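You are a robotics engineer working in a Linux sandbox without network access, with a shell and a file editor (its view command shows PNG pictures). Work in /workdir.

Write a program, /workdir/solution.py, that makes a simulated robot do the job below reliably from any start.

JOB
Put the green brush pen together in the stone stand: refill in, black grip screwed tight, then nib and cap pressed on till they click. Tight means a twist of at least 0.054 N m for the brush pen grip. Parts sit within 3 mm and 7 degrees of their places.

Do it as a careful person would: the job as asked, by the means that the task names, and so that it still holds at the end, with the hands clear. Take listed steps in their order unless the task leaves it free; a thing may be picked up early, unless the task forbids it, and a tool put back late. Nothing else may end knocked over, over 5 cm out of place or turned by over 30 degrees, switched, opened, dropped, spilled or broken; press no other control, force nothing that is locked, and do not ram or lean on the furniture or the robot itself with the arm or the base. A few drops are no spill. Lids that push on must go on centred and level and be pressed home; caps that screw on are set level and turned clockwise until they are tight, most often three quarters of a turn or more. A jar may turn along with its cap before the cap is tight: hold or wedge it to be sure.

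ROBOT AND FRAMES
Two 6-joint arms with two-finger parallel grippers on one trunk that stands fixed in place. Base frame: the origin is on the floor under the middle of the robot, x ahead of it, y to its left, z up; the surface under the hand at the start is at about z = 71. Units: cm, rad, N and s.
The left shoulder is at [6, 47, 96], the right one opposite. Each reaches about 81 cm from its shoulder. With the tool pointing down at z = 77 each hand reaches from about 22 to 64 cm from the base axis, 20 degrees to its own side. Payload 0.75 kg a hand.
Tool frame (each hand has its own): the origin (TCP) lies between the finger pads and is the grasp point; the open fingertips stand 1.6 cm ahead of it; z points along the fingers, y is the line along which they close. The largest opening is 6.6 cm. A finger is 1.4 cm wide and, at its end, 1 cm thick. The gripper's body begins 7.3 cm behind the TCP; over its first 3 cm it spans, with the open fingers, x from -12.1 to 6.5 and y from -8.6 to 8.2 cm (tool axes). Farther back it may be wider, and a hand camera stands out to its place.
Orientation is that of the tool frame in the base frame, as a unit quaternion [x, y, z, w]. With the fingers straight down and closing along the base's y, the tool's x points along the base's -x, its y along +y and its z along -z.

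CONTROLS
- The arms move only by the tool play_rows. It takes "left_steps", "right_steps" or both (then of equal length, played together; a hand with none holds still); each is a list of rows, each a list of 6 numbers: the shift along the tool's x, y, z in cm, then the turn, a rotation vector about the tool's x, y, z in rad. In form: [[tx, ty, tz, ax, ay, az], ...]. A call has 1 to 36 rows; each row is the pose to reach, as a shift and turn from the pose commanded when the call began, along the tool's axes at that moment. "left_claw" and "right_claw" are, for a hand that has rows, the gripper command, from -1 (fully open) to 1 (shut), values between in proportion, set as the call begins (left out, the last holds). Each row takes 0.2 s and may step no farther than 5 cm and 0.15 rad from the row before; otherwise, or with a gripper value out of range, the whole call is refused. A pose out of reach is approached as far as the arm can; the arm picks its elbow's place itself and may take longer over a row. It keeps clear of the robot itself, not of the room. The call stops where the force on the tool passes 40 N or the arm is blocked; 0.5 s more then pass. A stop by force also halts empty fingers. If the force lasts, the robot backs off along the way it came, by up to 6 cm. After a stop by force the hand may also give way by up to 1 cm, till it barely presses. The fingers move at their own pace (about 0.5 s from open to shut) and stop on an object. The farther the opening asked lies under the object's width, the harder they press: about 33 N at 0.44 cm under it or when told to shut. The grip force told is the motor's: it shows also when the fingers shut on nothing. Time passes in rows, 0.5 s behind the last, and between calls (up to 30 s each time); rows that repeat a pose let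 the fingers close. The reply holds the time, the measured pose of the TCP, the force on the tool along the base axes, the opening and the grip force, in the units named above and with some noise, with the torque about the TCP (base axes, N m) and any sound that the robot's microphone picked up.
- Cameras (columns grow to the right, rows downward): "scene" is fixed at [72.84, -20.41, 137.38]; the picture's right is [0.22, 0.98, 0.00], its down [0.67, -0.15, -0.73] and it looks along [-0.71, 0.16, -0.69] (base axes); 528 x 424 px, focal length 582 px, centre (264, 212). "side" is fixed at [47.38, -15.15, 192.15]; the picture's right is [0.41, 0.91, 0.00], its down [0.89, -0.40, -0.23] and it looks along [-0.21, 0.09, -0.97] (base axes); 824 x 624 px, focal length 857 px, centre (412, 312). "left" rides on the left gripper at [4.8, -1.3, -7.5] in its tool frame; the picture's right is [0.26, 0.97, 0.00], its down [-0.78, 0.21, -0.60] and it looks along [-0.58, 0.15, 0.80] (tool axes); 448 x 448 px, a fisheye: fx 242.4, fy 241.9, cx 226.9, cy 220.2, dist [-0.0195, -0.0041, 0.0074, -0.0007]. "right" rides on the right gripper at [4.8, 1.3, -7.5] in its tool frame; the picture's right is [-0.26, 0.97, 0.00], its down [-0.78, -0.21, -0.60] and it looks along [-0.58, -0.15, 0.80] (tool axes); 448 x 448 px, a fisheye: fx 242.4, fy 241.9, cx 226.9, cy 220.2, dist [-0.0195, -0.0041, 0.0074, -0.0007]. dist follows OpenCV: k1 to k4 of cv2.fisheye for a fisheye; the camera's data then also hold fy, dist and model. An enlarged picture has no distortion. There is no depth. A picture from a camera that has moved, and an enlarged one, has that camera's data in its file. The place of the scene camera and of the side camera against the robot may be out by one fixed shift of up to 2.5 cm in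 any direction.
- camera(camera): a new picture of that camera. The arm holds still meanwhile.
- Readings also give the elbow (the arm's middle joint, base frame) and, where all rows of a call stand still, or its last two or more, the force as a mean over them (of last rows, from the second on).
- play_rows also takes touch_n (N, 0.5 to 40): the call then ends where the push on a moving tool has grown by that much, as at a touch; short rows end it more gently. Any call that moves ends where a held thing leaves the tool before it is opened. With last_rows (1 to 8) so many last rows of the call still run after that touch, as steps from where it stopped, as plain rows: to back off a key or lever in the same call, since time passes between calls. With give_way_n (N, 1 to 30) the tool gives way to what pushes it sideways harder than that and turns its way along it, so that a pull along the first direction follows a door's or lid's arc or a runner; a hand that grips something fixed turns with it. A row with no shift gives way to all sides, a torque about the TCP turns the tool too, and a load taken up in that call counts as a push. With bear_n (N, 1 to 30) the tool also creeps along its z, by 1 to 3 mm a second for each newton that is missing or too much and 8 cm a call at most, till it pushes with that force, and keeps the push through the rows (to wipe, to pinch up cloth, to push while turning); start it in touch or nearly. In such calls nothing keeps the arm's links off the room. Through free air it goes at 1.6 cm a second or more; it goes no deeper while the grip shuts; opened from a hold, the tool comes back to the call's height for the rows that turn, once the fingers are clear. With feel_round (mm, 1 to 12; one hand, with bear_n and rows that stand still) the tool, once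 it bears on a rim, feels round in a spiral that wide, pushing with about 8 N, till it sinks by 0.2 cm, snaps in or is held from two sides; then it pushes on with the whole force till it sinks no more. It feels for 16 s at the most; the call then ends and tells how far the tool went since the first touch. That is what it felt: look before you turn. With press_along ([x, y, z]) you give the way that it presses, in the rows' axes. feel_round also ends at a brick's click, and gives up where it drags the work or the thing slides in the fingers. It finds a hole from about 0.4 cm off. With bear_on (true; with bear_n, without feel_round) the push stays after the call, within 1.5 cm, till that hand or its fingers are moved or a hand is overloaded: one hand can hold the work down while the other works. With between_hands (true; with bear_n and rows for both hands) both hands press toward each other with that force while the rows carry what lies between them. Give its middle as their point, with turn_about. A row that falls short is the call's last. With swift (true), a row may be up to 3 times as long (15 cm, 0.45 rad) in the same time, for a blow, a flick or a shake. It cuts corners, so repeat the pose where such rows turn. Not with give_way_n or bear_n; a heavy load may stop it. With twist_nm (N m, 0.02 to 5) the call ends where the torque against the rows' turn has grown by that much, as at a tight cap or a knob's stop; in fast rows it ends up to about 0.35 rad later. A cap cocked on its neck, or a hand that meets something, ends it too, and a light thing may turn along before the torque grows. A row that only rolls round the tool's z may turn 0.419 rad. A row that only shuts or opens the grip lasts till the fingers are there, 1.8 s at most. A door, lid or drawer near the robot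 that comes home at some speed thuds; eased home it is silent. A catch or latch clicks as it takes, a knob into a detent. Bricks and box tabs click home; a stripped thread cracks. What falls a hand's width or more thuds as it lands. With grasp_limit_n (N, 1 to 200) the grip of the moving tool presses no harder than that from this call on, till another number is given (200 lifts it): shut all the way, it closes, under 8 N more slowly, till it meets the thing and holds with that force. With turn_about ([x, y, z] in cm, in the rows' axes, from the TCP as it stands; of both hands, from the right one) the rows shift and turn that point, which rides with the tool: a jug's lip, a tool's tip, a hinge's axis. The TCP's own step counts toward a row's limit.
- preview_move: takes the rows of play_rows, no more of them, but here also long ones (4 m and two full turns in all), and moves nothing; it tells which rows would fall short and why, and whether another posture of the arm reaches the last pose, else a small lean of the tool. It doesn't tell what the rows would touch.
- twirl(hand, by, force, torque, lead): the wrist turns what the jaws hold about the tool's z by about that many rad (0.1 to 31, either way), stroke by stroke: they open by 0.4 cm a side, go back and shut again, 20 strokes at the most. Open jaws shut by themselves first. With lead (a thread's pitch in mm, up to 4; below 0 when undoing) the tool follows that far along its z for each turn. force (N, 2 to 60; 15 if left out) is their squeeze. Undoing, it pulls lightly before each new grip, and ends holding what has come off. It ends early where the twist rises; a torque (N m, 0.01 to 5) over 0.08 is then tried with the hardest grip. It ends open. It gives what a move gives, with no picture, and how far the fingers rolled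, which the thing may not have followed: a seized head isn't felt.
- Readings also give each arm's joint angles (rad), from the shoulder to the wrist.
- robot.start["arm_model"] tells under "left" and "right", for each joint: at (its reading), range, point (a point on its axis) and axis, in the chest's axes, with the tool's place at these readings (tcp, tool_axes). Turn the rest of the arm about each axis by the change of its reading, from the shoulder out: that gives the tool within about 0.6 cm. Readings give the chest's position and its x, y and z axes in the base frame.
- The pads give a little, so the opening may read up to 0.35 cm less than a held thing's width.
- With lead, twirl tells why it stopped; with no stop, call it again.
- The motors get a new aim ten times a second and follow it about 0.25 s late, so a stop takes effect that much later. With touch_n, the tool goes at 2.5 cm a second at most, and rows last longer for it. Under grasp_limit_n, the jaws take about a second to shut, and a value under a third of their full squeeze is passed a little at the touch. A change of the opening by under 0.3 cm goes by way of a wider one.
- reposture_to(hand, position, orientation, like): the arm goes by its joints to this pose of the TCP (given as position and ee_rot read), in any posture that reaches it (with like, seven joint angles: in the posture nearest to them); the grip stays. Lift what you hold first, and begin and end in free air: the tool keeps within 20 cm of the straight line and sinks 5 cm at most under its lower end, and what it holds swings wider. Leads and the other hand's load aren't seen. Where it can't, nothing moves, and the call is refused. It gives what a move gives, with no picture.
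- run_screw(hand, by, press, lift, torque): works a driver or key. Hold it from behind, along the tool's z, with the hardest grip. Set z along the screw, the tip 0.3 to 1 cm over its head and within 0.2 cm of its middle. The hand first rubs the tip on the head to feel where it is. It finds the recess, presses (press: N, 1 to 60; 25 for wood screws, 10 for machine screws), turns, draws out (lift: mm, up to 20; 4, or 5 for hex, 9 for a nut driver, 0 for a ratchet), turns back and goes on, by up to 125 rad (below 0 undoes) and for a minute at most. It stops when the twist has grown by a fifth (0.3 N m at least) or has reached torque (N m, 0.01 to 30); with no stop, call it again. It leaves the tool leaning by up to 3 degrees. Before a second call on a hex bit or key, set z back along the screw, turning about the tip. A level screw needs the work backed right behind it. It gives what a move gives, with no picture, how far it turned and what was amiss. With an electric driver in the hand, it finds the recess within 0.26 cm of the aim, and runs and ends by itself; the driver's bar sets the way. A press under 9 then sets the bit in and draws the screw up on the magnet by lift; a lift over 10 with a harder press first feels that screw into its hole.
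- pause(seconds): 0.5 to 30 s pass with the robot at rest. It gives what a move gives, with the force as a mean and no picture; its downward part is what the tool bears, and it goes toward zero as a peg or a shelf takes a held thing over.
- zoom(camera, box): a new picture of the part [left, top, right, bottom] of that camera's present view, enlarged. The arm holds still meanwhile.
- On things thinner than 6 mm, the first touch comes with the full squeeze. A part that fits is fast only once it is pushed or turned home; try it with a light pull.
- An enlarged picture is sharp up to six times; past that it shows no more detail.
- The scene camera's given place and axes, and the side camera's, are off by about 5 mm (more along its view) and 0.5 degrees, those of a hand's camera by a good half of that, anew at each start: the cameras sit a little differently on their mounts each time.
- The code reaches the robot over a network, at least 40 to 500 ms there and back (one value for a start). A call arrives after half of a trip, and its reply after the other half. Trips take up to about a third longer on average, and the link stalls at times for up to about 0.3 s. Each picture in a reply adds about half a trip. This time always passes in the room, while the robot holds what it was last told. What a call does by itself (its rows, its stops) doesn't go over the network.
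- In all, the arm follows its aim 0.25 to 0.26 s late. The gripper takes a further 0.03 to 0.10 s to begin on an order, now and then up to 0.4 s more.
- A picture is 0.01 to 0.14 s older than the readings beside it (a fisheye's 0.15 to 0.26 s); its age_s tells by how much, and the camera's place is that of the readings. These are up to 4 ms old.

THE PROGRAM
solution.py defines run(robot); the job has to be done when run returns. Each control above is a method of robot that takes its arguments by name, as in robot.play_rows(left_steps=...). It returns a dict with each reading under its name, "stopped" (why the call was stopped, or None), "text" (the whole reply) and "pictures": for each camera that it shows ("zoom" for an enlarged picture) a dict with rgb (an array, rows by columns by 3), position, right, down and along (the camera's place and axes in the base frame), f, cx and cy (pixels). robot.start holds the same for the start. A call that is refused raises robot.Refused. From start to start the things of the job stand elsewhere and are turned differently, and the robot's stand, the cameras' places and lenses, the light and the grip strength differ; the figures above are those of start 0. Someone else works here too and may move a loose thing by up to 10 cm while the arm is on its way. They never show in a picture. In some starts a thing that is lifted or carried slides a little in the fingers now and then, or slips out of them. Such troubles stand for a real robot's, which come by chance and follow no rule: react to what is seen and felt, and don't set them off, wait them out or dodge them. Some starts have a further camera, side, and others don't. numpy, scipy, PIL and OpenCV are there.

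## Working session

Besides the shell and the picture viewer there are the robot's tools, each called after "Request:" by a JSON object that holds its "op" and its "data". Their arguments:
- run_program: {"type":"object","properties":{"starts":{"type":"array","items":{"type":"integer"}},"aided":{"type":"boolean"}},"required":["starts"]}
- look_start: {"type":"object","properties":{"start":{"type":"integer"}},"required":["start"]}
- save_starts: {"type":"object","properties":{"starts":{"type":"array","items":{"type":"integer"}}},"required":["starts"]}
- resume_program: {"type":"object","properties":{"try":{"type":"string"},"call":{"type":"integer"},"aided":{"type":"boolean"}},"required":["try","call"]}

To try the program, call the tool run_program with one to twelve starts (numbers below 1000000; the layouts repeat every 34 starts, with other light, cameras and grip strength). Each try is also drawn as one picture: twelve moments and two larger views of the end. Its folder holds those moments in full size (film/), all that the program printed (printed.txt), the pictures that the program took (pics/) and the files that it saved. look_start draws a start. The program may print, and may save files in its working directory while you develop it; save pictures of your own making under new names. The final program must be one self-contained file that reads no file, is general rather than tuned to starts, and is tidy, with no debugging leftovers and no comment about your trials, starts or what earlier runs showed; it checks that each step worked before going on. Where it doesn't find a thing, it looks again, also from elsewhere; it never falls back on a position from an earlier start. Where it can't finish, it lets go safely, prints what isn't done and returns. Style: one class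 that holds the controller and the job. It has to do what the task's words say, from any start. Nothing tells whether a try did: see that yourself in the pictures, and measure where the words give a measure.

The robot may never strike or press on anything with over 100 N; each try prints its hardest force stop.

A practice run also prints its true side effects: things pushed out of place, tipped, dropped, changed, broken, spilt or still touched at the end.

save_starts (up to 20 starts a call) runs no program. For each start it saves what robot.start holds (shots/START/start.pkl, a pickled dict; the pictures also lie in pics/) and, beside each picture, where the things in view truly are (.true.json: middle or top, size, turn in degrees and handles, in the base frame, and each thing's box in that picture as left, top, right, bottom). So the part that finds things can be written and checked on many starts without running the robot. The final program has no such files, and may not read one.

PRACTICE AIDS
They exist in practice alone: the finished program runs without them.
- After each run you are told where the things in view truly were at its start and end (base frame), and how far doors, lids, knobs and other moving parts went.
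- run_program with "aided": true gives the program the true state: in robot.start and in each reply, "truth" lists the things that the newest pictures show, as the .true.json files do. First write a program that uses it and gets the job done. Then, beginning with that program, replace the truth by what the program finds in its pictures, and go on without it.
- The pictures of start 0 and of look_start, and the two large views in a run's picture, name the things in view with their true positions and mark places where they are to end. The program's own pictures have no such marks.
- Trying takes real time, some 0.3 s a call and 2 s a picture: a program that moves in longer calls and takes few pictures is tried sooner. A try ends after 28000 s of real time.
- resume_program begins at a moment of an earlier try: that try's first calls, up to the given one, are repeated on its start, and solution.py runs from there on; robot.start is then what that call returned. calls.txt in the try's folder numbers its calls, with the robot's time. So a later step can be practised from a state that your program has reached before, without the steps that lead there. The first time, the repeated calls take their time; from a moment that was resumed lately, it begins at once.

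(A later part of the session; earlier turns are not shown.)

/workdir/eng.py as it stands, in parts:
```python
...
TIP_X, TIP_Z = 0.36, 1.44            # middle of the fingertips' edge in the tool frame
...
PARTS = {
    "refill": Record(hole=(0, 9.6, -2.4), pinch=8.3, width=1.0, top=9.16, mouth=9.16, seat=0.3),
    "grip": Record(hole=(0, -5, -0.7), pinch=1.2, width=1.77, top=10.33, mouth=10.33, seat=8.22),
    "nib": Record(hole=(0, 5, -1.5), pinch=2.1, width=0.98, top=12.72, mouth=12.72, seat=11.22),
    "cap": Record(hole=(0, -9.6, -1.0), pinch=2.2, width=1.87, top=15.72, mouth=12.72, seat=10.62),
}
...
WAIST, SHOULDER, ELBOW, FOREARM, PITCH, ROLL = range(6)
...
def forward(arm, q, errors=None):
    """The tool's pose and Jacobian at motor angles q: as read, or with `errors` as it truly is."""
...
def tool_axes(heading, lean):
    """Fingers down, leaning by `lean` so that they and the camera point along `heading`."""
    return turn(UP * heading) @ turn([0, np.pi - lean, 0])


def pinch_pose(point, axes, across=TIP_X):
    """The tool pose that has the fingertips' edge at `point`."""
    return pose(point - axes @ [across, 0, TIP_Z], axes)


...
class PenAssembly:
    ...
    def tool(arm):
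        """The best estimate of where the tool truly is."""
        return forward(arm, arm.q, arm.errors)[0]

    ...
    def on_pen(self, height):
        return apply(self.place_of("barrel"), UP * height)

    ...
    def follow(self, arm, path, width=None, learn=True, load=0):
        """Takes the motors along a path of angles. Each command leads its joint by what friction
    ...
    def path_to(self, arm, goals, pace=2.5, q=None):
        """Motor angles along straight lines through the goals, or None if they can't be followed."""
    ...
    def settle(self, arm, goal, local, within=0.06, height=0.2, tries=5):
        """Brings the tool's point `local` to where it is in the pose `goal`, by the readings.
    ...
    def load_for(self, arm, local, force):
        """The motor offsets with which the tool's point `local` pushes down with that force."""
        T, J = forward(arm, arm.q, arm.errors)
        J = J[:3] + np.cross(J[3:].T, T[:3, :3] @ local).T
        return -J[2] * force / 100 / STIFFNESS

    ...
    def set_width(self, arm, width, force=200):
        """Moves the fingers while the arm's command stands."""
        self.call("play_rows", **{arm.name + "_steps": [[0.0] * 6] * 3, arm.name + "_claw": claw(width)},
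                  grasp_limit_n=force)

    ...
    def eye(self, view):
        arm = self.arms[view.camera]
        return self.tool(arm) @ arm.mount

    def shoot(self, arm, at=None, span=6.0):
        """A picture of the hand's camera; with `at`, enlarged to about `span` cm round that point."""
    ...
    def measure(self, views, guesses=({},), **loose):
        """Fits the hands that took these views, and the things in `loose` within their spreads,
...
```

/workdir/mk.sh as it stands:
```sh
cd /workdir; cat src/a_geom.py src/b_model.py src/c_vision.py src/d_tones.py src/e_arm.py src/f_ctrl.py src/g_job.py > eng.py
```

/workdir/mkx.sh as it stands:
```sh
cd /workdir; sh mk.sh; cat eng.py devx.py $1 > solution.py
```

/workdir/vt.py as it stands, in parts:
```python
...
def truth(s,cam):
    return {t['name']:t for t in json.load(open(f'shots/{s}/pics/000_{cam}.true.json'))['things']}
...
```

```bash
cd /workdir && cat ed.py && grep -a -n "plan_strokes" runs/016_start41/dbg.txt runs/016_start43/dbg.txt && ls runs/016_start43/st runs/016_start41/st | tr '\n' ' ' && sed -n '/plan_strokes/,/>> screw_grip/p' runs/016_start43/dbg.txt | cut -c1-180 | tail -42
```

```text
def sub(f,old,new,count=1):
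    p='/workdir/src/'+f if not f.startswith('/') else f
    s=open(p).read()
    assert s.count(old)>=1,('missing',old)
    assert count!=1 or s.count(old)==1,('many',old)
    open(p,'w').write(s.replace(old,new))
def between(f,a,b,new):
    p='/workdir/src/'+f; s=open(p).read(); i=s.index(a); j=s.index(b,i) if b else len(s)
    open(p,'w').write(s[:i]+new+s[j:])
runs/016_start41/dbg.txt:192:108 >> plan_strokes -> ('right', 0.524, 1.915, -0.179) cpu 0.9 clock 260.1
runs/016_start43/dbg.txt:188:101 >> plan_strokes -> ('right', 0.628, 1.626, -0.119) cpu 1.4 clock 256.4
runs/016_start41/st: 10.pkl 104.pkl 112.pkl 113.pkl 116.pkl 12.pkl 123.pkl 12mount.pkl 12survey.pkl 130.pkl 137.pkl 144.pkl 151.pkl 158.pkl 16.pkl 165.pkl 173.pkl 18.pkl 180.pkl 18pick.pkl 194.pkl 194mount.pkl 194survey.pkl 198.pkl 20.pkl 200.pkl 200pick.pkl 202.pkl 205.pkl 219.pkl 219line_up.pkl 22.pkl 221.pkl 226.pkl 227insert.pkl 236.pkl 236mount.pkl 236survey.pkl 240.pkl 242.pkl 242pick.pkl 244.pkl 246.pkl 259.pkl 259line_up.pkl 261.pkl 264.pkl 264line_up.pkl 266.pkl 269.pkl 269insert.pkl 285.pkl 285withdraw.pkl 41.pkl 41line_up.pkl 43.pkl 50.pkl 53insert.pkl 6.pkl 61.pkl 61mount.pkl 61screw_grip.pkl 61survey.pkl 65.pkl 67.pkl 67pick.pkl 69.pkl 71.pkl 8.pkl 83.pkl 83line_up.pkl 85.pkl 88.pkl 88insert.pkl  runs/016_start43/st: 10.pkl 105.pkl 106.pkl 109.pkl 116.pkl 12.pkl 122.pkl 128.pkl 12mount.pkl 12survey.pkl 134.pkl 140.pkl 146.pkl 152.pkl 158.pkl 16.pkl 164.pkl 170.pkl 176.pkl 18.pkl 187.pkl 187mount.pkl 187survey.pkl 18pick.pkl 191.pkl 193.pkl 193pick.pkl 195.pkl 198.pkl 20.pkl 210.pkl 210line_up.pkl 212.pkl 215.pkl 217insert.pkl 22.pkl 228.pkl 228mount.pkl 228survey.pkl 232.pkl 234.pkl 234pick.pkl 236.pkl 238.pkl 251.pkl 251line_up.pkl 253.pkl 257.pkl 258line_up.pkl 260.pkl 263.pkl 263insert.pkl 278.pkl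 278withdraw.pkl 41.pkl 41line_up.pkl 43.pkl 47.pkl 47insert.pkl 57.pkl 57mount.pkl 57screw_grip.pkl 57survey.pkl 6.pkl 61.pkl 63.pkl 63pick.pkl 65.pkl 67.pkl 78.pkl 78line_up.pkl 8.pkl 80.pkl 84.pkl 84insert.pkl 97.pkl 139 r mv 18 by [-0.39  0.17 -0.21] miss [-0.06 -0.07 -0.12] dq [ 0  1  0 -3  3  0] F [-11.3, -8.0, -1.5] w 3.61 tw 0.01
140 see ok r.sta=199/199 r.bar=42/44 r.gri=84/94 0.2s
142 r mv 18 by [ 0.42 -0.18  0.39] miss [-0.07  0.01 -0.11] dq [ 2  1  3 -4 -1  1] F [-2.3, -4.3, 0.5] w 1.72 tw -0.02
143 r mv 1 by [0. 0. 0.] miss [ 0.01  0.02 -0.01] dq [ 0  0  1  0 -2 -2] F [4.5, 6.7, -0.5] w 1.72 tw 0.09
145 r mv 18 by [-0.3   0.2  -0.21] miss [-0.03 -0.02 -0.06] dq [ 0  1 -2 -2  3 -2] F [3.3, 1.9, -0.9] w 3.62 tw 0.01
146 see ok r.sta=196/197 r.bar=42/45 r.gri=83/94 0.2s
148 r mv 18 by [ 0.43 -0.18  0.36] miss [-0.01  0.04 -0.09] dq [  3   2   1 -10  -1   4] F [-5.7, -8.1, 0.7] w 1.73 tw -0.03
149 r mv 1 by [0. 0. 0.] miss [-0.01 -0.01 -0.  ] dq [0 0 0 1 0 0] F [4.6, 5.1, -0.9] w 1.73 tw 0.08
151 r mv 18 by [-0.33  0.15 -0.25] miss [-0.03  0.04 -0.06] dq [ 2  2 -2 -4  0  2] F [12.4, 8.6, -0.8] w 3.65 tw 0.06
152 see ok r.sta=195/196 r.bar=45/46 r.gri=83/94 0.2s
154 r mv 18 by [ 0.39 -0.26  0.43] miss [ 0.01 -0.04 -0.12] dq [  0  -2  10  -6 -10   7] F [-1.5, -3.6, 0.0] w 1.72 tw 0.02
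155 r mv 1 by [0. 0. 0.] miss [-0.01  0.01 -0.01] dq [0 0 0 1 0 0] F [5.2, 6.2, -0.7] w 1.72 tw 0.05
157 r mv 18 by [-0.38  0.22 -0.2 ] miss [0.03 0.02 0.14] dq [ 1 -2 -1 -4  0  2] F [11.2, 7.6, 1.0] w 3.6 tw 0.03
158 see ok r.sta=193/194 r.bar=48/49 r.gri=87/91 0.1s
160 r mv 18 by [ 0.4  -0.23  0.22] miss [0.04 0.01 0.07] dq [  2  -1   3 -12  -2   6] F [-4.2, -6.8, 1.1] w 1.72 tw -0.03
161 r mv 1 by [0. 0. 0.] miss [0.   0.01 0.01] dq [-1  1 -3  4  2 -2] F [-5.4, -7.6, -1.5] w 1.71 tw 0.04
163 r mv 18 by [-0.38  0.16 -0.41] miss [-0.01 -0.07 -0.07] dq [ 0  0  1 -3  1  1] F [-10.1, -8.0, -1.5] w 3.6 tw 0.05
164 see ok r.sta=195/196 r.bar=45/45 r.gri=82/91 0.3s
166 r mv 18 by [ 0.38 -0.16  0.38] miss [ 0.01 -0.   -0.05] dq [ 1  1  1 -6 -1  3] F [-3.4, -6.0, -0.1] w 1.74 tw -0.04
167 r mv 1 by [0. 0. 0.] miss [-0.01 -0.   -0.01] dq [ 0  0  0  1  1 -1] F [2.6, 4.8, -0.7] w 1.74 tw 0.05
169 r mv 18 by [-0.32  0.21 -0.25] miss [-0.09 -0.03 -0.1 ] dq [ 1  2 -3 -3  6  0] F [-5.3, -3.4, 0.3] w 3.65 tw 0.04
170 see ok r.sta=198/199 r.bar=43/43 r.gri=81/92 0.2s
172 r mv 16 by [ 0.39 -0.34  0.3 ] miss [ 0.01 -0.04 -0.12] dq [ 0  0  5 -8 -5  4] F [-1.5, -4.3, 0.9] w 1.7 tw 0.01
173 r mv 1 by [0. 0. 0.] miss [-0.01  0.01 -0.01] dq [ 0  0  1  2 -1 -2] F [5.4, 6.9, -0.5] w 1.7 tw 0.09
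175 r mv 16 by [-0.41  0.38 -0.03] miss [-0.06 -0.01 -0.06] dq [ 1  0  2 -2  0 -4] F [-11.2, -8.1, -1.1] w 3.63 tw 0.00
176 see ok r.sta=196/197 r.bar=43/43 r.gri=87/92 0.3s
178 r mv 4 by [-0.14  0.12 -0.13] miss [-0.03 -0.06 -0.08] dq [ 0  0  1 -3  1 -7] F [3.9, 2.2, 3.3] w 1.71 tw 0.05
179 r mv 3 by [ 0.02  0.   -0.11] miss [-0.01  0.01 -0.1 ] dq [ 1  2 -1 -4 -1 -8] F [-0.7, -0.8, 1.4] w 1.73 tw 0.13
180 r mv 4 by [ 0.27 -0.28  0.04] miss [ 0.01 -0.03 -0.12] dq [ 1  2 -1 -7  1 -6] F [8.8, 9.6, 1.9] w 1.71 tw 0.09
181 r mv 4 by [ 0.28 -0.13  0.36] miss [ 0.02 -0.05 -0.1 ] dq [ 1  2  0 -8  2 -6] F [0.9, 0.1, 1.3] w 1.75 tw 0.09
182 r mv 4 by [0.04 0.1  0.39] miss [-0.   -0.03 -0.14] dq [  0   2   1  -4  -1 -10] F [4.1, 3.6, 2.0] w 1.71 tw 0.10
183 r mv 1 by [0. 0. 0.] miss [-0.01  0.02  0.  ] dq [ 0  0  0  2  0 -3] F [0.3, -0.4, 0.4] w 1.71 tw 0.15
185 r mv 4 by [-0.04  0.03  3.95] miss [-0.07 -0.02 -0.35] dq [ 1  7 -4  4  6 -1] F [7.6, 10.6, 0.0] w 3.61 tw -0.06
187 see ok l.sta=73/73 l.bar=98/99 l.cap=91/115 l.gri=170/193 r.sta=60/60 r.bar=50/67 r.nib=57/66 r.gri=138/139 0.7s
      right corr [ 0.04  0.02 -0.  ] [-0.22  0.1   0.09]
      grip [-0.   -0.02  5.42] tilt [ 0.05 -0.14]
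187 see ok l.sta=73/73 l.bar=101/101 l.cap=89/115 l.gri=170/192 r.sta=60/60 r.bar=51/68 r.nib=58/66 r.gri=138/139 1.3s
      grip [-0.01 -0.02  5.42] tilt [ 0.02 -0.1 ]
187 >> inspect grip .. (0.04, 0.04, 0.5, 0.03, 0.03) -> 0.931 cpu 2.7 clock 486.8
      TRUE [0.  0.  7.6] 0 EST [-0.01 -0.03  7.67]
187 >> seat_gap grip -> 0.013 cpu 2.7 clock 486.8
187 >> screw_grip -> None cpu 48.6 clock 486.8
```

```bash
cd /workdir && cat > x9.py <<'E'
class X(Dbg):
    extra={}
    def call(s,control,**kw):
        if control=='play_rows': kw={**kw,**s.extra}
        return super().call(control,**kw)
def run(robot):
    import glob
    near = abs(robot.start['clock']-CL)<30
    s=X(robot,STATE)
    arm=s.arms['right']; part=PARTS['grip']; lean,first,last=PLAN
    s.measure([s.shoot(arm)])
    across=TIP_X if lean else 0.1
    tips=np.array([across,0,TIP_Z]); middle=(first+last)/2
    def at(h): return pinch_pose(s.on_pen(part.seat+1.4),tool_axes(h,lean),across)
    def heading():
        y=s.tool(arm)[:3,1]; return middle+(np.arctan2(-y[0],y[1])-middle+np.pi)%(2*np.pi)-np.pi
    def swing(end,load=0):
        start=heading()
        if lean: path=s.path_to(arm,map(at,np.linspace(start,end,int(abs(end-start)/0.1)+2)[1:]),2.6)
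        else:
            roll=np.eye(6)[ROLL]*(end-start)*np.sign(forward(arm,arm.q)[1][5,ROLL])
            path=np.linspace(arm.q,arm.q+roll,int(abs(end-start)/0.13)+2)[1:]
        return s.follow(arm,path,learn=False,load=load)
    for tw,span,sq in TESTS:
        s.measure([s.shoot(arm)])
        s.settle(arm,at(first),tips,within=0.12 if lean else 0.06,height=0.3)
        s.set_width(arm,0,force=sq)
        h0=heading(); s.extra={'twist_nm':tw}
        ok=swing(max(first-span,last),s.load_for(arm,tips,2)); s.extra={}
        print('=== twist_nm',tw,'squeeze',sq,'ok',ok,'turned %.2f'%(h0-heading()),'w',arm.width,s.truth['brush pen grip'])
        s.set_width(arm,3.6)
        swing(first)
E
cat > xa.py <<'E'
STATE='/workdir/runs/018_start90817/st/127.pkl'; CL=0; PLAN=(0.0,3.41,-1.826)
TESTS=[(0.05,3.9,20),(0.05,3.9,20),(0.08,3.9,20),(0.08,3.9,20),(0.08,1.0,20),(0.05,1.0,20),(0.11,1.0,20),(0.14,1.0,20),(0.08,1.0,14),(0.08,1.0,20)]
E
cat x9.py xa.py > xx.py; sh mkx.sh xx.py
```

```text
(no output)
```

Request:
{"op": "resume_program", "data": {"try": "018_start90817", "call": 127, "aided": true}}

```text
start 90817: the program ran to its end; ended at 525 s after 71 calls; force stops 0; side effects: none; picture: runs/022_start90817/film.png
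truly, at the start (base frame, cm): ink refill middle [44.0, 2.6, 78.2], turned -90.0 degrees; brush pen grip middle [44.0, -12.0, 77.1], turned -90.0 degrees; brush nib middle [44.0, -2.0, 76.3], turned -90.0 degrees; green brush pen cap middle [44.0, -16.6, 77.4], turned -90.0 degrees; brush pen barrel middle [44.0, -7.0, 77.4], turned -90.0 degrees; stone pen stand middle [42.0, -7.0, 73.3], turned -90.0 degrees; sponge middle [67.0, 9.0, 72.6]; left table drawer middle [49.1, -27.0, 61.2], slid to 0.0 (shut 0.0, open 28.0); long double marker cap middle [70.2, -26.7, 71.6], turned 81.0 degrees
truly, at the end (base frame, cm): ink refill middle [44.0, -7.0, 78.1], turned -82.0 degrees; brush pen grip middle [44.0, -7.0, 83.2], turned -134.0 degrees; brush nib middle [44.0, -2.0, 76.3], turned -90.0 degrees; green brush pen cap middle [44.0, -16.6, 77.4], turned -90.0 degrees; brush pen barrel middle [44.0, -7.0, 77.4], turned -90.0 degrees; stone pen stand middle [42.0, -7.0, 73.3], turned -90.0 degrees; sponge middle [67.0, 9.0, 72.6]; left table drawer middle [49.1, -27.0, 61.2], slid to 0.0 (shut 0.0, open 28.0); grey rollerball pen middle [73.4, -18.5, 71.5], turned -92.0 degrees; olive gel pen middle [73.3, -22.1, 71.4], turned -94.0 degrees; thick black marker middle [73.2, -24.7, 71.8], turned -97.0 degrees; dried-out brown marker middle [78.7, 14.6, 71.7], turned -90.0 degrees
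truly, parts that move: left table drawer slides from 0 (shut) to 280 (open) mm: 0 at the start, 0 to 0 on the way, 0 at the end
0, 85.5]}
179 r mv 1 by [ 0. -0.  0.] miss [0.02 0.03 0.04] dq [ 0  0 -2  2  1 -3] F [-3.4, -2.8, -2.6] w 3.57 tw 0.02
180 see ok r.sta=176/183 r.bar=24/35 r.nib=34/39 r.cap=27/44 r.gri=44/84 0.6s
182 !! play_rows stopped in row 3 (right hand): the torque grew by the amount asked; the commanded pose is now the measured one ['stopped in row 3 (right hand): the torque grew by the amount asked; the commanded pose is now the measured one']
183 r mv 8 by [-0.    0.01  0.  ] miss [ 0.04 -0.01  0.02] dq [   1    0   -1   -4    2 -844] F [-4.6, -6.6, -1.6] w 1.7 tw 0.00
=== twist_nm 0.14 squeeze 20 ok False turned 0.16 w 1.7 {'name': 'brush pen grip', 'centre': [44.0, -7.0, 83.3], 'size': [1.7, 1.7, 4.5], 'yaw': -134.0, 'tilt': 0, 'foot_top_z': [81.0, 85.6]}
185 r mv 2 by [ 0. -0.  0.] miss [ 0.04 -0.03  0.04] dq [ 0  0 -1 -3  1  4] F [-5.6, -6.8, -3.2] w 3.62 tw 0.03
186 see ok r.sta=177/183 r.bar=23/34 r.nib=37/39 r.cap=25/45 r.gri=41/78 0.5s
187 r mv 1 by [-0.06  0.02 -0.  ] miss [0.05 0.03 0.05] dq [ 1  0 -2 -3  0  0] F [-3.5, -4.2, -2.6] w 3.62 tw 0.00
189 !! play_rows stopped in row 3 (right hand): the torque grew by the amount asked; the commanded pose is now the measured one ['stopped in row 3 (right hand): the torque grew by the amount asked; the commanded pose is now the measured one']
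190 r mv 8 by [-0.    0.01  0.  ] miss [-0.04 -0.04  0.08] dq [   0    0   -2    0    8 -909] F [-8.1, -8.5, -3.4] w 1.74 tw -0.05
=== twist_nm 0.08 squeeze 14 ok False turned 0.09 w 1.74 {'name': 'brush pen grip', 'centre': [44.0, -7.0, 83.3], 'size': [1.7, 1.7, 4.5], 'yaw': -133.0, 'tilt': 0, 'foot_top_z': [81.1, 85.6]}
192 r mv 1 by [ 0. -0.  0.] miss [-0.05  0.01  0.03] dq [ 0  0 -1  3  3 -3] F [-7.8, -7.7, -3.5] w 3.63 tw 0.02
193 see ok r.sta=176/183 r.bar=24/34 r.nib=33/37 r.cap=24/46 r.gri=45/78 0.5s
195 !! play_rows stopped in row 3 (right hand): the torque grew by the amount asked; the commanded pose is now the measured one ['stopped in row 3 (right hand): the torque grew by the amount asked; the commanded pose is now the measured one']
196 r mv 8 by [-0.    0.01  0.  ] miss [-0.04  0.    0.02] dq [   1    0    0   -1    4 -861] F [-7.0, -9.0, -4.8] w 1.7 tw 0.00
=== twist_nm 0.08 squeeze 20 ok False turned 0.14 w 1.7 {'name': 'brush pen grip', 'centre': [44.0, -7.0, 83.3], 'size': [1.7, 1.7, 4.5], 'yaw': -134.0, 'tilt': 0, 'foot_top_z': [81.0, 85.5]}
198 r mv 2 by [ 0. -0.  0.] miss [-0.03  0.01  0.02] dq [ 0  0  0  1  0 -1] F [-7.1, -8.0, -3.8] w 3.61 tw -0.06
```

```bash
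cd /workdir && grep -a -B2 "===" runs/022_start90817/printed.txt | cut -c1-210 | grep -v "^--" | sed "s/'name': 'brush pen grip', //; s/the commanded pose.*//"
```

```text
130 r mv 1 by [-0.2  -0.03 -0.01] miss [-0.01 -0.    0.08] dq [ 0 -1 -1  1  3  0] F [-9.3, -10.1, -1.8] w 3.62 tw -0.02
132 r mv 30 by [0.02 0.01 0.  ] miss [0.07 0.06 0.02] dq [-1  2 -5  2  1  3] F [-5.0, -5.1, 1.0] w 1.69 tw -0.00
=== twist_nm 0.05 squeeze 20 ok True turned 3.90 w 1.69 {'centre': [43.8, -6.8, 83.5], 'size': [1.7, 1.7, 4.5], 'yaw': 62.0, 'tilt': 1, 'foot_top_z': [81.3, 85.8]}
136 r mv 2 by [-0.1  -0.12 -0.32] miss [ 0.02  0.01 -0.12] dq [ 0  2  0  1 -2  0] F [-1.1, 0.3, -1.2] w 3.59 tw -0.02
138 r mv 30 by [0.02 0.01 0.  ] miss [ 0.01  0.04 -0.05] dq [ 0  1 -1  2 -2  2] F [-5.2, -6.9, 0.5] w 1.7 tw 0.03
=== twist_nm 0.05 squeeze 20 ok True turned 3.90 w 1.7 {'centre': [43.8, -6.9, 83.4], 'size': [1.7, 1.7, 4.5], 'yaw': -162.0, 'tilt': 1, 'foot_top_z': [81.1, 85.7]}
144 r mv 2 by [ 0.07 -0.02  0.3 ] miss [ 0.05 -0.06 -0.01] dq [ 0  2 -3 -5  3  2] F [4.3, 4.0, -1.1] w 3.63 tw 0.01
146 r mv 30 by [0.02 0.01 0.  ] miss [ 0.04  0.11 -0.03] dq [ 1  1 -1 -1 -5  5] F [12.9, 12.8, 3.3] w 1.69 tw 0.04
=== twist_nm 0.08 squeeze 20 ok True turned 3.90 w 1.69 {'centre': [43.8, -6.9, 83.4], 'size': [1.7, 1.7, 4.5], 'yaw': -26.0, 'tilt': 1, 'foot_top_z': [81.1, 85.6]}
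154 !! play_rows stopped in row 16 (right hand): the torque grew by the amount asked; 
155 r mv 31 by [0.02 0.01 0.  ] miss [ 0.04 -0.07  0.03] dq [    0     0     0     0     0 -2014] F [-4.4, -5.5, 0.2] w 1.74 tw -0.03
=== twist_nm 0.08 squeeze 20 ok False turned 1.89 w 1.74 {'centre': [43.9, -7.1, 83.3], 'size': [1.7, 1.7, 4.5], 'yaw': -134.0, 'tilt': 1, 'foot_top_z': [81.0, 85.6]}
162 !! play_rows stopped in row 3 (right hand): the torque grew by the amount asked; 
163 r mv 8 by [-0.    0.01  0.  ] miss [-0.04  0.02  0.02] dq [   1    0   -2    0    4 -873] F [-6.8, -6.7, -0.2] w 1.67 tw -0.01
=== twist_nm 0.08 squeeze 20 ok False turned 0.13 w 1.67 {'centre': [44.0, -7.0, 83.3], 'size': [1.7, 1.7, 4.5], 'yaw': -135.0, 'tilt': 0, 'foot_top_z': [81.1, 85.6]}
168 !! play_rows stopped in row 3 (right hand): the torque grew by the amount asked; 
169 r mv 8 by [-0.    0.01  0.  ] miss [-0.02  0.01  0.02] dq [   0    0   -1    0    3 -907] F [-6.9, -7.5, -2.4] w 1.68 tw -0.02
=== twist_nm 0.05 squeeze 20 ok False turned 0.09 w 1.68 {'centre': [44.0, -7.0, 83.3], 'size': [1.7, 1.7, 4.5], 'yaw': -135.0, 'tilt': 0, 'foot_top_z': [81.0, 85.5]}
176 !! play_rows stopped in row 3 (right hand): the torque grew by the amount asked; 
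177 r mv 8 by [-0.    0.01  0.  ] miss [-0.03 -0.   -0.  ] dq [   0   -1    1    0    2 -904] F [-4.8, -5.1, 0.7] w 1.68 tw -0.05
=== twist_nm 0.11 squeeze 20 ok False turned 0.10 w 1.68 {'centre': [44.0, -7.0, 83.3], 'size': [1.7, 1.7, 4.5], 'yaw': -135.0, 'tilt': 0, 'foot_top_z': [81.0, 85.5]}
182 !! play_rows stopped in row 3 (right hand): the torque grew by the amount asked; 
183 r mv 8 by [-0.    0.01  0.  ] miss [ 0.04 -0.01  0.02] dq [   1    0   -1   -4    2 -844] F [-4.6, -6.6, -1.6] w 1.7 tw 0.00
=== twist_nm 0.14 squeeze 20 ok False turned 0.16 w 1.7 {'centre': [44.0, -7.0, 83.3], 'size': [1.7, 1.7, 4.5], 'yaw': -134.0, 'tilt': 0, 'foot_top_z': [81.0, 85.6]}
189 !! play_rows stopped in row 3 (right hand): the torque grew by the amount asked; 
190 r mv 8 by [-0.    0.01  0.  ] miss [-0.04 -0.04  0.08] dq [   0    0   -2    0    8 -909] F [-8.1, -8.5, -3.4] w 1.74 tw -0.05
=== twist_nm 0.08 squeeze 14 ok False turned 0.09 w 1.74 {'centre': [44.0, -7.0, 83.3], 'size': [1.7, 1.7, 4.5], 'yaw': -133.0, 'tilt': 0, 'foot_top_z': [81.1, 85.6]}
195 !! play_rows stopped in row 3 (right hand): the torque grew by the amount asked; 
196 r mv 8 by [-0.    0.01  0.  ] miss [-0.04  0.    0.02] dq [   1    0    0   -1    4 -861] F [-7.0, -9.0, -4.8] w 1.7 tw 0.00
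=== twist_nm 0.08 squeeze 20 ok False turned 0.14 w 1.7 {'centre': [44.0, -7.0, 83.3], 'size': [1.7, 1.7, 4.5], 'yaw': -134.0, 'tilt': 0, 'foot_top_z': [81.0, 85.5]}
```

```bash
cd /workdir && cat > xa.py <<'E'
STATE='/workdir/runs/016_start43/st/140.pkl'; CL=0; PLAN=(0.628, 1.626, -0.119)
TESTS=[(0.05,3.9,20),(0.05,3.9,20),(0.08,3.9,20),(0.08,3.9,20),(0.08,3.9,20),(0.08,3.9,20),(0.08,3.9,20),(0.08,1.0,20),(0.05,1.0,20),(0.11,1.0,20),(0.14,1.0,20),(0.08,1.0,14),(0.08,1.0,20)]
E
cat x9.py xa.py > xx.py; sh mkx.sh xx.py
```

```text
(no output)
```

Request:
{"op": "resume_program", "data": {"try": "016_start43", "call": 140, "aided": true}}

```text
start 43: the program ran to its end; ended at 572 s after 73 calls; force stops 0; side effects: none; picture: runs/023_start43/film.png
truly, at the start (base frame, cm): ink refill middle [49.0, 7.6, 78.2], turned -90.0 degrees; brush pen grip middle [49.0, -7.0, 77.1], turned -90.0 degrees; brush nib middle [49.0, 3.0, 76.3], turned -90.0 degrees; green brush pen cap middle [49.0, -11.6, 77.4], turned -90.0 degrees; brush pen barrel middle [49.0, -2.0, 77.4], turned -90.0 degrees; stone pen stand middle [47.0, -2.0, 73.3], turned -90.0 degrees
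truly, at the end (base frame, cm): ink refill middle [48.9, -2.0, 78.1], turned -152.0 degrees; brush pen grip middle [49.0, -2.0, 83.2], turned -134.0 degrees; brush nib middle [49.0, 3.0, 76.3], turned -90.0 degrees; green brush pen cap middle [49.0, -11.6, 77.4], turned -90.0 degrees; brush pen barrel middle [49.0, -2.0, 77.4], turned -93.0 degrees; stone pen stand middle [47.0, -2.0, 73.3], turned -90.0 degrees; left table drawer middle [54.1, -22.0, 61.2], slid to 0.0 (shut 0.0, open 28.0); sponge middle [72.0, 14.0, 72.6]; grey rollerball pen middle [78.4, -13.5, 71.5], turned -92.0 degrees; broad pen nib middle [72.6, -23.4, 71.4], turned to 0.0 degrees (shut 0.0, open 2.0); olive gel pen middle [78.3, -17.1, 71.4], turned -94.0 degrees; long double marker cap middle [75.2, -21.7, 71.6], turned 81.0 degrees; thick black marker middle [78.2, -19.7, 71.8], turned -97.0 degrees; grey twin-tip pen middle [78.7, -24.5, 71.4], turned -100.0 degrees; peach gel pen middle [79.6, -23.5, 71.5], turned -99.0 degrees; black double marker middle [81.7, -22.8, 71.5], turned -99.0 degrees
truly, parts that move: left table drawer slides from 0 (shut) to 280 (open) mm: 0 at the start, 0 to 0 on the way, 0 at the end; broad pen nib turns from 0 (shut) to 2 (open) degrees: 0 at the start, 0 to 0 on the way, 0 at the end
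9 0.07 0.15] miss [ 0.06 -0.05 -0.16] dq [ 0  0  5 -1 -8  0] F [15.3, 10.1, -1.4] w 3.61 tw -0.02
194 !! play_rows stopped in row 5 (right hand): the torque grew by the amount asked; the commanded pose is now the measured one ['stopped in row 5 (right hand): the torque grew by the amount asked; the commanded pose is now the measured one']
195 r mv 10 by [ 0.2  -0.26 -0.19] miss [ 0.11 -0.29 -0.18] dq [ -126    45   -84   700   167 -1186] F [-2.4, -2.1, 0.3] w 1.7 tw 0.10
=== twist_nm 0.11 squeeze 20 ok False turned 0.41 w 1.7 {'name': 'brush pen grip', 'centre': [48.9, -2.0, 83.3], 'size': [1.7, 1.7, 4.5], 'yaw': -135.0, 'tilt': 1, 'foot_top_z': [81.0, 85.5]}
197 r mv 5 by [0.3  0.02 0.39] miss [-0.09  0.   -0.13] dq [ 1  1  2  0  0 -1] F [2.6, 1.2, -0.8] w 3.57 tw 0.05
198 see ok r.sta=195/196 r.bar=40/44 r.gri=61/94 0.5s
200 r mv 11 by [ 0.26 -0.3  -0.21] miss [-0.09 -0.11 -0.19] dq [  2   0   6 -16  -1   4] F [-6.7, -7.0, -0.4] w 1.72 tw 0.19
=== twist_nm 0.14 squeeze 20 ok True turned 0.99 w 1.72 {'name': 'brush pen grip', 'centre': [49.0, -2.0, 83.2], 'size': [1.7, 1.7, 4.5], 'yaw': -137.0, 'tilt': 0, 'foot_top_z': [81.0, 85.5]}
202 r mv 10 by [-0.03  0.44  0.53] miss [-0.05 -0.   -0.05] dq [ 0  0  0 -1  1 -2] F [0.7, 1.4, -1.5] w 3.61 tw 0.03
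203 see ok r.sta=196/197 r.bar=40/44 r.gri=58/94 0.5s
205 r mv 11 by [ 0.23 -0.31 -0.29] miss [-0.03 -0.08 -0.19] dq [  1   3   0 -10   3   1] F [0.9, 1.9, 0.5] w 1.71 tw 0.08
=== twist_nm 0.08 squeeze 14 ok True turned 1.00 w 1.71 {'name': 'brush pen grip', 'centre': [49.0, -2.0, 83.2], 'size': [1.7, 1.7, 4.5], 'yaw': -136.0, 'tilt': 0, 'foot_top_z': [81.0, 85.5]}
207 r mv 10 by [-0.16  0.42  0.52] miss [-0.11  0.01 -0.1 ] dq [ 1  1  0 -2  2  1] F [-8.6, -6.3, -0.8] w 3.6 tw 0.05
208 see ok r.sta=196/196 r.bar=41/44 r.gri=57/96 0.5s
210 !! play_rows stopped in row 6 (right hand): the torque grew by the amount asked; the commanded pose is now the measured one ['stopped in row 6 (right hand): the torque grew by the amount asked; the commanded pose is now the measured one']
211 r mv 11 by [ 0.22 -0.34 -0.26] miss [ 0.12 -0.23 -0.13] dq [ -126    44   -84   701   165 -1186] F [-0.7, -0.9, -0.4] w 1.69 tw 0.02
=== twist_nm 0.08 squeeze 20 ok False turned 0.42 w 1.69 {'name': 'brush pen grip', 'centre': [48.9, -2.1, 83.3], 'size': [1.7, 1.7, 4.5], 'yaw': -135.0, 'tilt': 1, 'foot_top_z': [81.0, 85.5]}
213 r mv 5 by [ 0.31 -0.06  0.34] miss [-0.09 -0.02 -0.16] dq [ 0  2  0 -1  3  0] F [-4.5, -3.1, -1.6] w 3.59 tw 0.03
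```

```bash
cd /workdir && grep -a -B2 "===" runs/023_start43/printed.txt | cut -c1-210 | grep -v "^--" | sed "s/'name': 'brush pen grip', //; s/the commanded pose.*//"
```

```text
143 r mv 1 by [0.08 0.09 0.04] miss [ 0.02 -0.01  0.15] dq [ 0 -1 -3 -1  4  0] F [5.3, 4.2, 0.4] w 3.62 tw 0.05
145 r mv 18 by [ 0.34 -0.27  0.21] miss [0.07 0.02 0.1 ] dq [  2   1  -1 -13   1   6] F [4.4, 6.8, 2.1] w 1.7 tw 0.01
=== twist_nm 0.05 squeeze 20 ok True turned 1.74 w 1.7 {'centre': [49.0, -2.0, 83.4], 'size': [1.7, 1.7, 4.5], 'yaw': -9.0, 'tilt': 0, 'foot_top_z': [81.1, 85.7]}
148 see ok r.sta=195/197 r.bar=44/44 r.gri=85/94 0.5s
150 r mv 18 by [ 0.41 -0.2   0.35] miss [-0.06  0.01 -0.1 ] dq [  3   1   4 -12  -1  10] F [-2.2, -4.0, 0.9] w 1.72 tw -0.05
=== twist_nm 0.05 squeeze 20 ok True turned 1.75 w 1.72 {'centre': [49.0, -2.0, 83.4], 'size': [1.7, 1.7, 4.5], 'yaw': -109.0, 'tilt': 0, 'foot_top_z': [81.1, 85.6]}
153 see ok r.sta=196/197 r.bar=44/44 r.gri=85/92 0.5s
155 r mv 18 by [ 0.42 -0.17  0.46] miss [-0.04  0.03 -0.15] dq [ 2  3  1 -7 -1  4] F [6.5, 9.5, 1.5] w 1.69 tw -0.04
=== twist_nm 0.08 squeeze 20 ok True turned 1.75 w 1.69 {'centre': [49.0, -2.0, 83.3], 'size': [1.7, 1.7, 4.5], 'yaw': 151.0, 'tilt': 0, 'foot_top_z': [81.1, 85.6]}
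158 see ok r.sta=196/197 r.bar=44/44 r.gri=81/94 0.5s
160 r mv 18 by [ 0.37 -0.21  0.55] miss [-0.07  0.04 -0.25] dq [  4   4   4 -12  -3   8] F [-5.8, -8.2, -0.2] w 1.68 tw -0.06
=== twist_nm 0.08 squeeze 20 ok True turned 1.74 w 1.68 {'centre': [48.9, -2.0, 83.3], 'size': [1.7, 1.7, 4.5], 'yaw': 52.0, 'tilt': 1, 'foot_top_z': [81.0, 85.6]}
163 see ok r.sta=195/196 r.bar=42/44 r.gri=68/94 0.5s
165 r mv 18 by [ 0.34 -0.21  0.36] miss [ 0.03 -0.04 -0.05] dq [ 0 -3  9 -8 -8  7] F [-1.8, -2.8, 1.2] w 1.72 tw -0.01
=== twist_nm 0.08 squeeze 20 ok True turned 1.74 w 1.72 {'centre': [49.0, -2.0, 83.3], 'size': [1.7, 1.7, 4.5], 'yaw': -48.0, 'tilt': 0, 'foot_top_z': [81.0, 85.5]}
169 r mv 1 by [0.09 0.1  0.15] miss [ 0.05 -0.01 -0.06] dq [ 0  1  1 -2 -3  2] F [8.8, 7.1, -0.5] w 3.63 tw 0.04
171 r mv 18 by [ 0.37 -0.23  0.41] miss [ 0.04  0.01 -0.11] dq [ 1  2  2 -9 -4 -5] F [2.6, 0.9, 1.7] w 1.73 tw 0.13
=== twist_nm 0.08 squeeze 20 ok True turned 1.74 w 1.73 {'centre': [49.0, -2.0, 83.2], 'size': [1.7, 1.7, 4.5], 'yaw': -136.0, 'tilt': 0, 'foot_top_z': [81.0, 85.5]}
174 see ok r.sta=194/195 r.bar=40/45 r.gri=57/92 0.5s
176 r mv 18 by [ 0.32 -0.25  0.25] miss [ 0.08 -0.   -0.1 ] dq [  2   6  -5 -11   3  -6] F [4.6, 5.8, 1.9] w 1.72 tw 0.12
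=== twist_nm 0.08 squeeze 20 ok True turned 1.74 w 1.72 {'centre': [49.0, -2.0, 83.2], 'size': [1.7, 1.7, 4.5], 'yaw': -136.0, 'tilt': 0, 'foot_top_z': [81.0, 85.5]}
181 !! play_rows stopped in row 6 (right hand): the torque grew by the amount asked; 
182 r mv 11 by [ 0.15 -0.33 -0.22] miss [ 0.11 -0.26 -0.15] dq [ -130    48   -90   714   177 -1216] F [4.6, 2.4, 0.3] w 1.67 tw -0.03
=== twist_nm 0.08 squeeze 20 ok False turned 0.40 w 1.67 {'centre': [48.9, -2.1, 83.3], 'size': [1.7, 1.7, 4.5], 'yaw': -135.0, 'tilt': 1, 'foot_top_z': [81.0, 85.5]}
187 !! play_rows stopped in row 6 (right hand): the torque grew by the amount asked; 
188 r mv 11 by [ 0.18 -0.33 -0.26] miss [ 0.08 -0.33 -0.11] dq [ -136    54  -104   729   205 -1262] F [-2.0, -0.4, 0.7] w 1.68 tw 0.07
=== twist_nm 0.05 squeeze 20 ok False turned 0.36 w 1.68 {'centre': [48.9, -2.1, 83.3], 'size': [1.7, 1.7, 4.5], 'yaw': -133.0, 'tilt': 1, 'foot_top_z': [81.0, 85.6]}
194 !! play_rows stopped in row 5 (right hand): the torque grew by the amount asked; 
195 r mv 10 by [ 0.2  -0.26 -0.19] miss [ 0.11 -0.29 -0.18] dq [ -126    45   -84   700   167 -1186] F [-2.4, -2.1, 0.3] w 1.7 tw 0.10
=== twist_nm 0.11 squeeze 20 ok False turned 0.41 w 1.7 {'centre': [48.9, -2.0, 83.3], 'size': [1.7, 1.7, 4.5], 'yaw': -135.0, 'tilt': 1, 'foot_top_z': [81.0, 85.5]}
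198 see ok r.sta=195/196 r.bar=40/44 r.gri=61/94 0.5s
200 r mv 11 by [ 0.26 -0.3  -0.21] miss [-0.09 -0.11 -0.19] dq [  2   0   6 -16  -1   4] F [-6.7, -7.0, -0.4] w 1.72 tw 0.19
=== twist_nm 0.14 squeeze 20 ok True turned 0.99 w 1.72 {'centre': [49.0, -2.0, 83.2], 'size': [1.7, 1.7, 4.5], 'yaw': -137.0, 'tilt': 0, 'foot_top_z': [81.0, 85.5]}
203 see ok r.sta=196/197 r.bar=40/44 r.gri=58/94 0.5s
205 r mv 11 by [ 0.23 -0.31 -0.29] miss [-0.03 -0.08 -0.19] dq [  1   3   0 -10   3   1] F [0.9, 1.9, 0.5] w 1.71 tw 0.08
=== twist_nm 0.08 squeeze 14 ok True turned 1.00 w 1.71 {'centre': [49.0, -2.0, 83.2], 'size': [1.7, 1.7, 4.5], 'yaw': -136.0, 'tilt': 0, 'foot_top_z': [81.0, 85.5]}
210 !! play_rows stopped in row 6 (right hand): the torque grew by the amount asked; 
211 r mv 11 by [ 0.22 -0.34 -0.26] miss [ 0.12 -0.23 -0.13] dq [ -126    44   -84   701   165 -1186] F [-0.7, -0.9, -0.4] w 1.69 tw 0.02
=== twist_nm 0.08 squeeze 20 ok False turned 0.42 w 1.69 {'centre': [48.9, -2.1, 83.3], 'size': [1.7, 1.7, 4.5], 'yaw': -135.0, 'tilt': 1, 'foot_top_z': [81.0, 85.5]}
```

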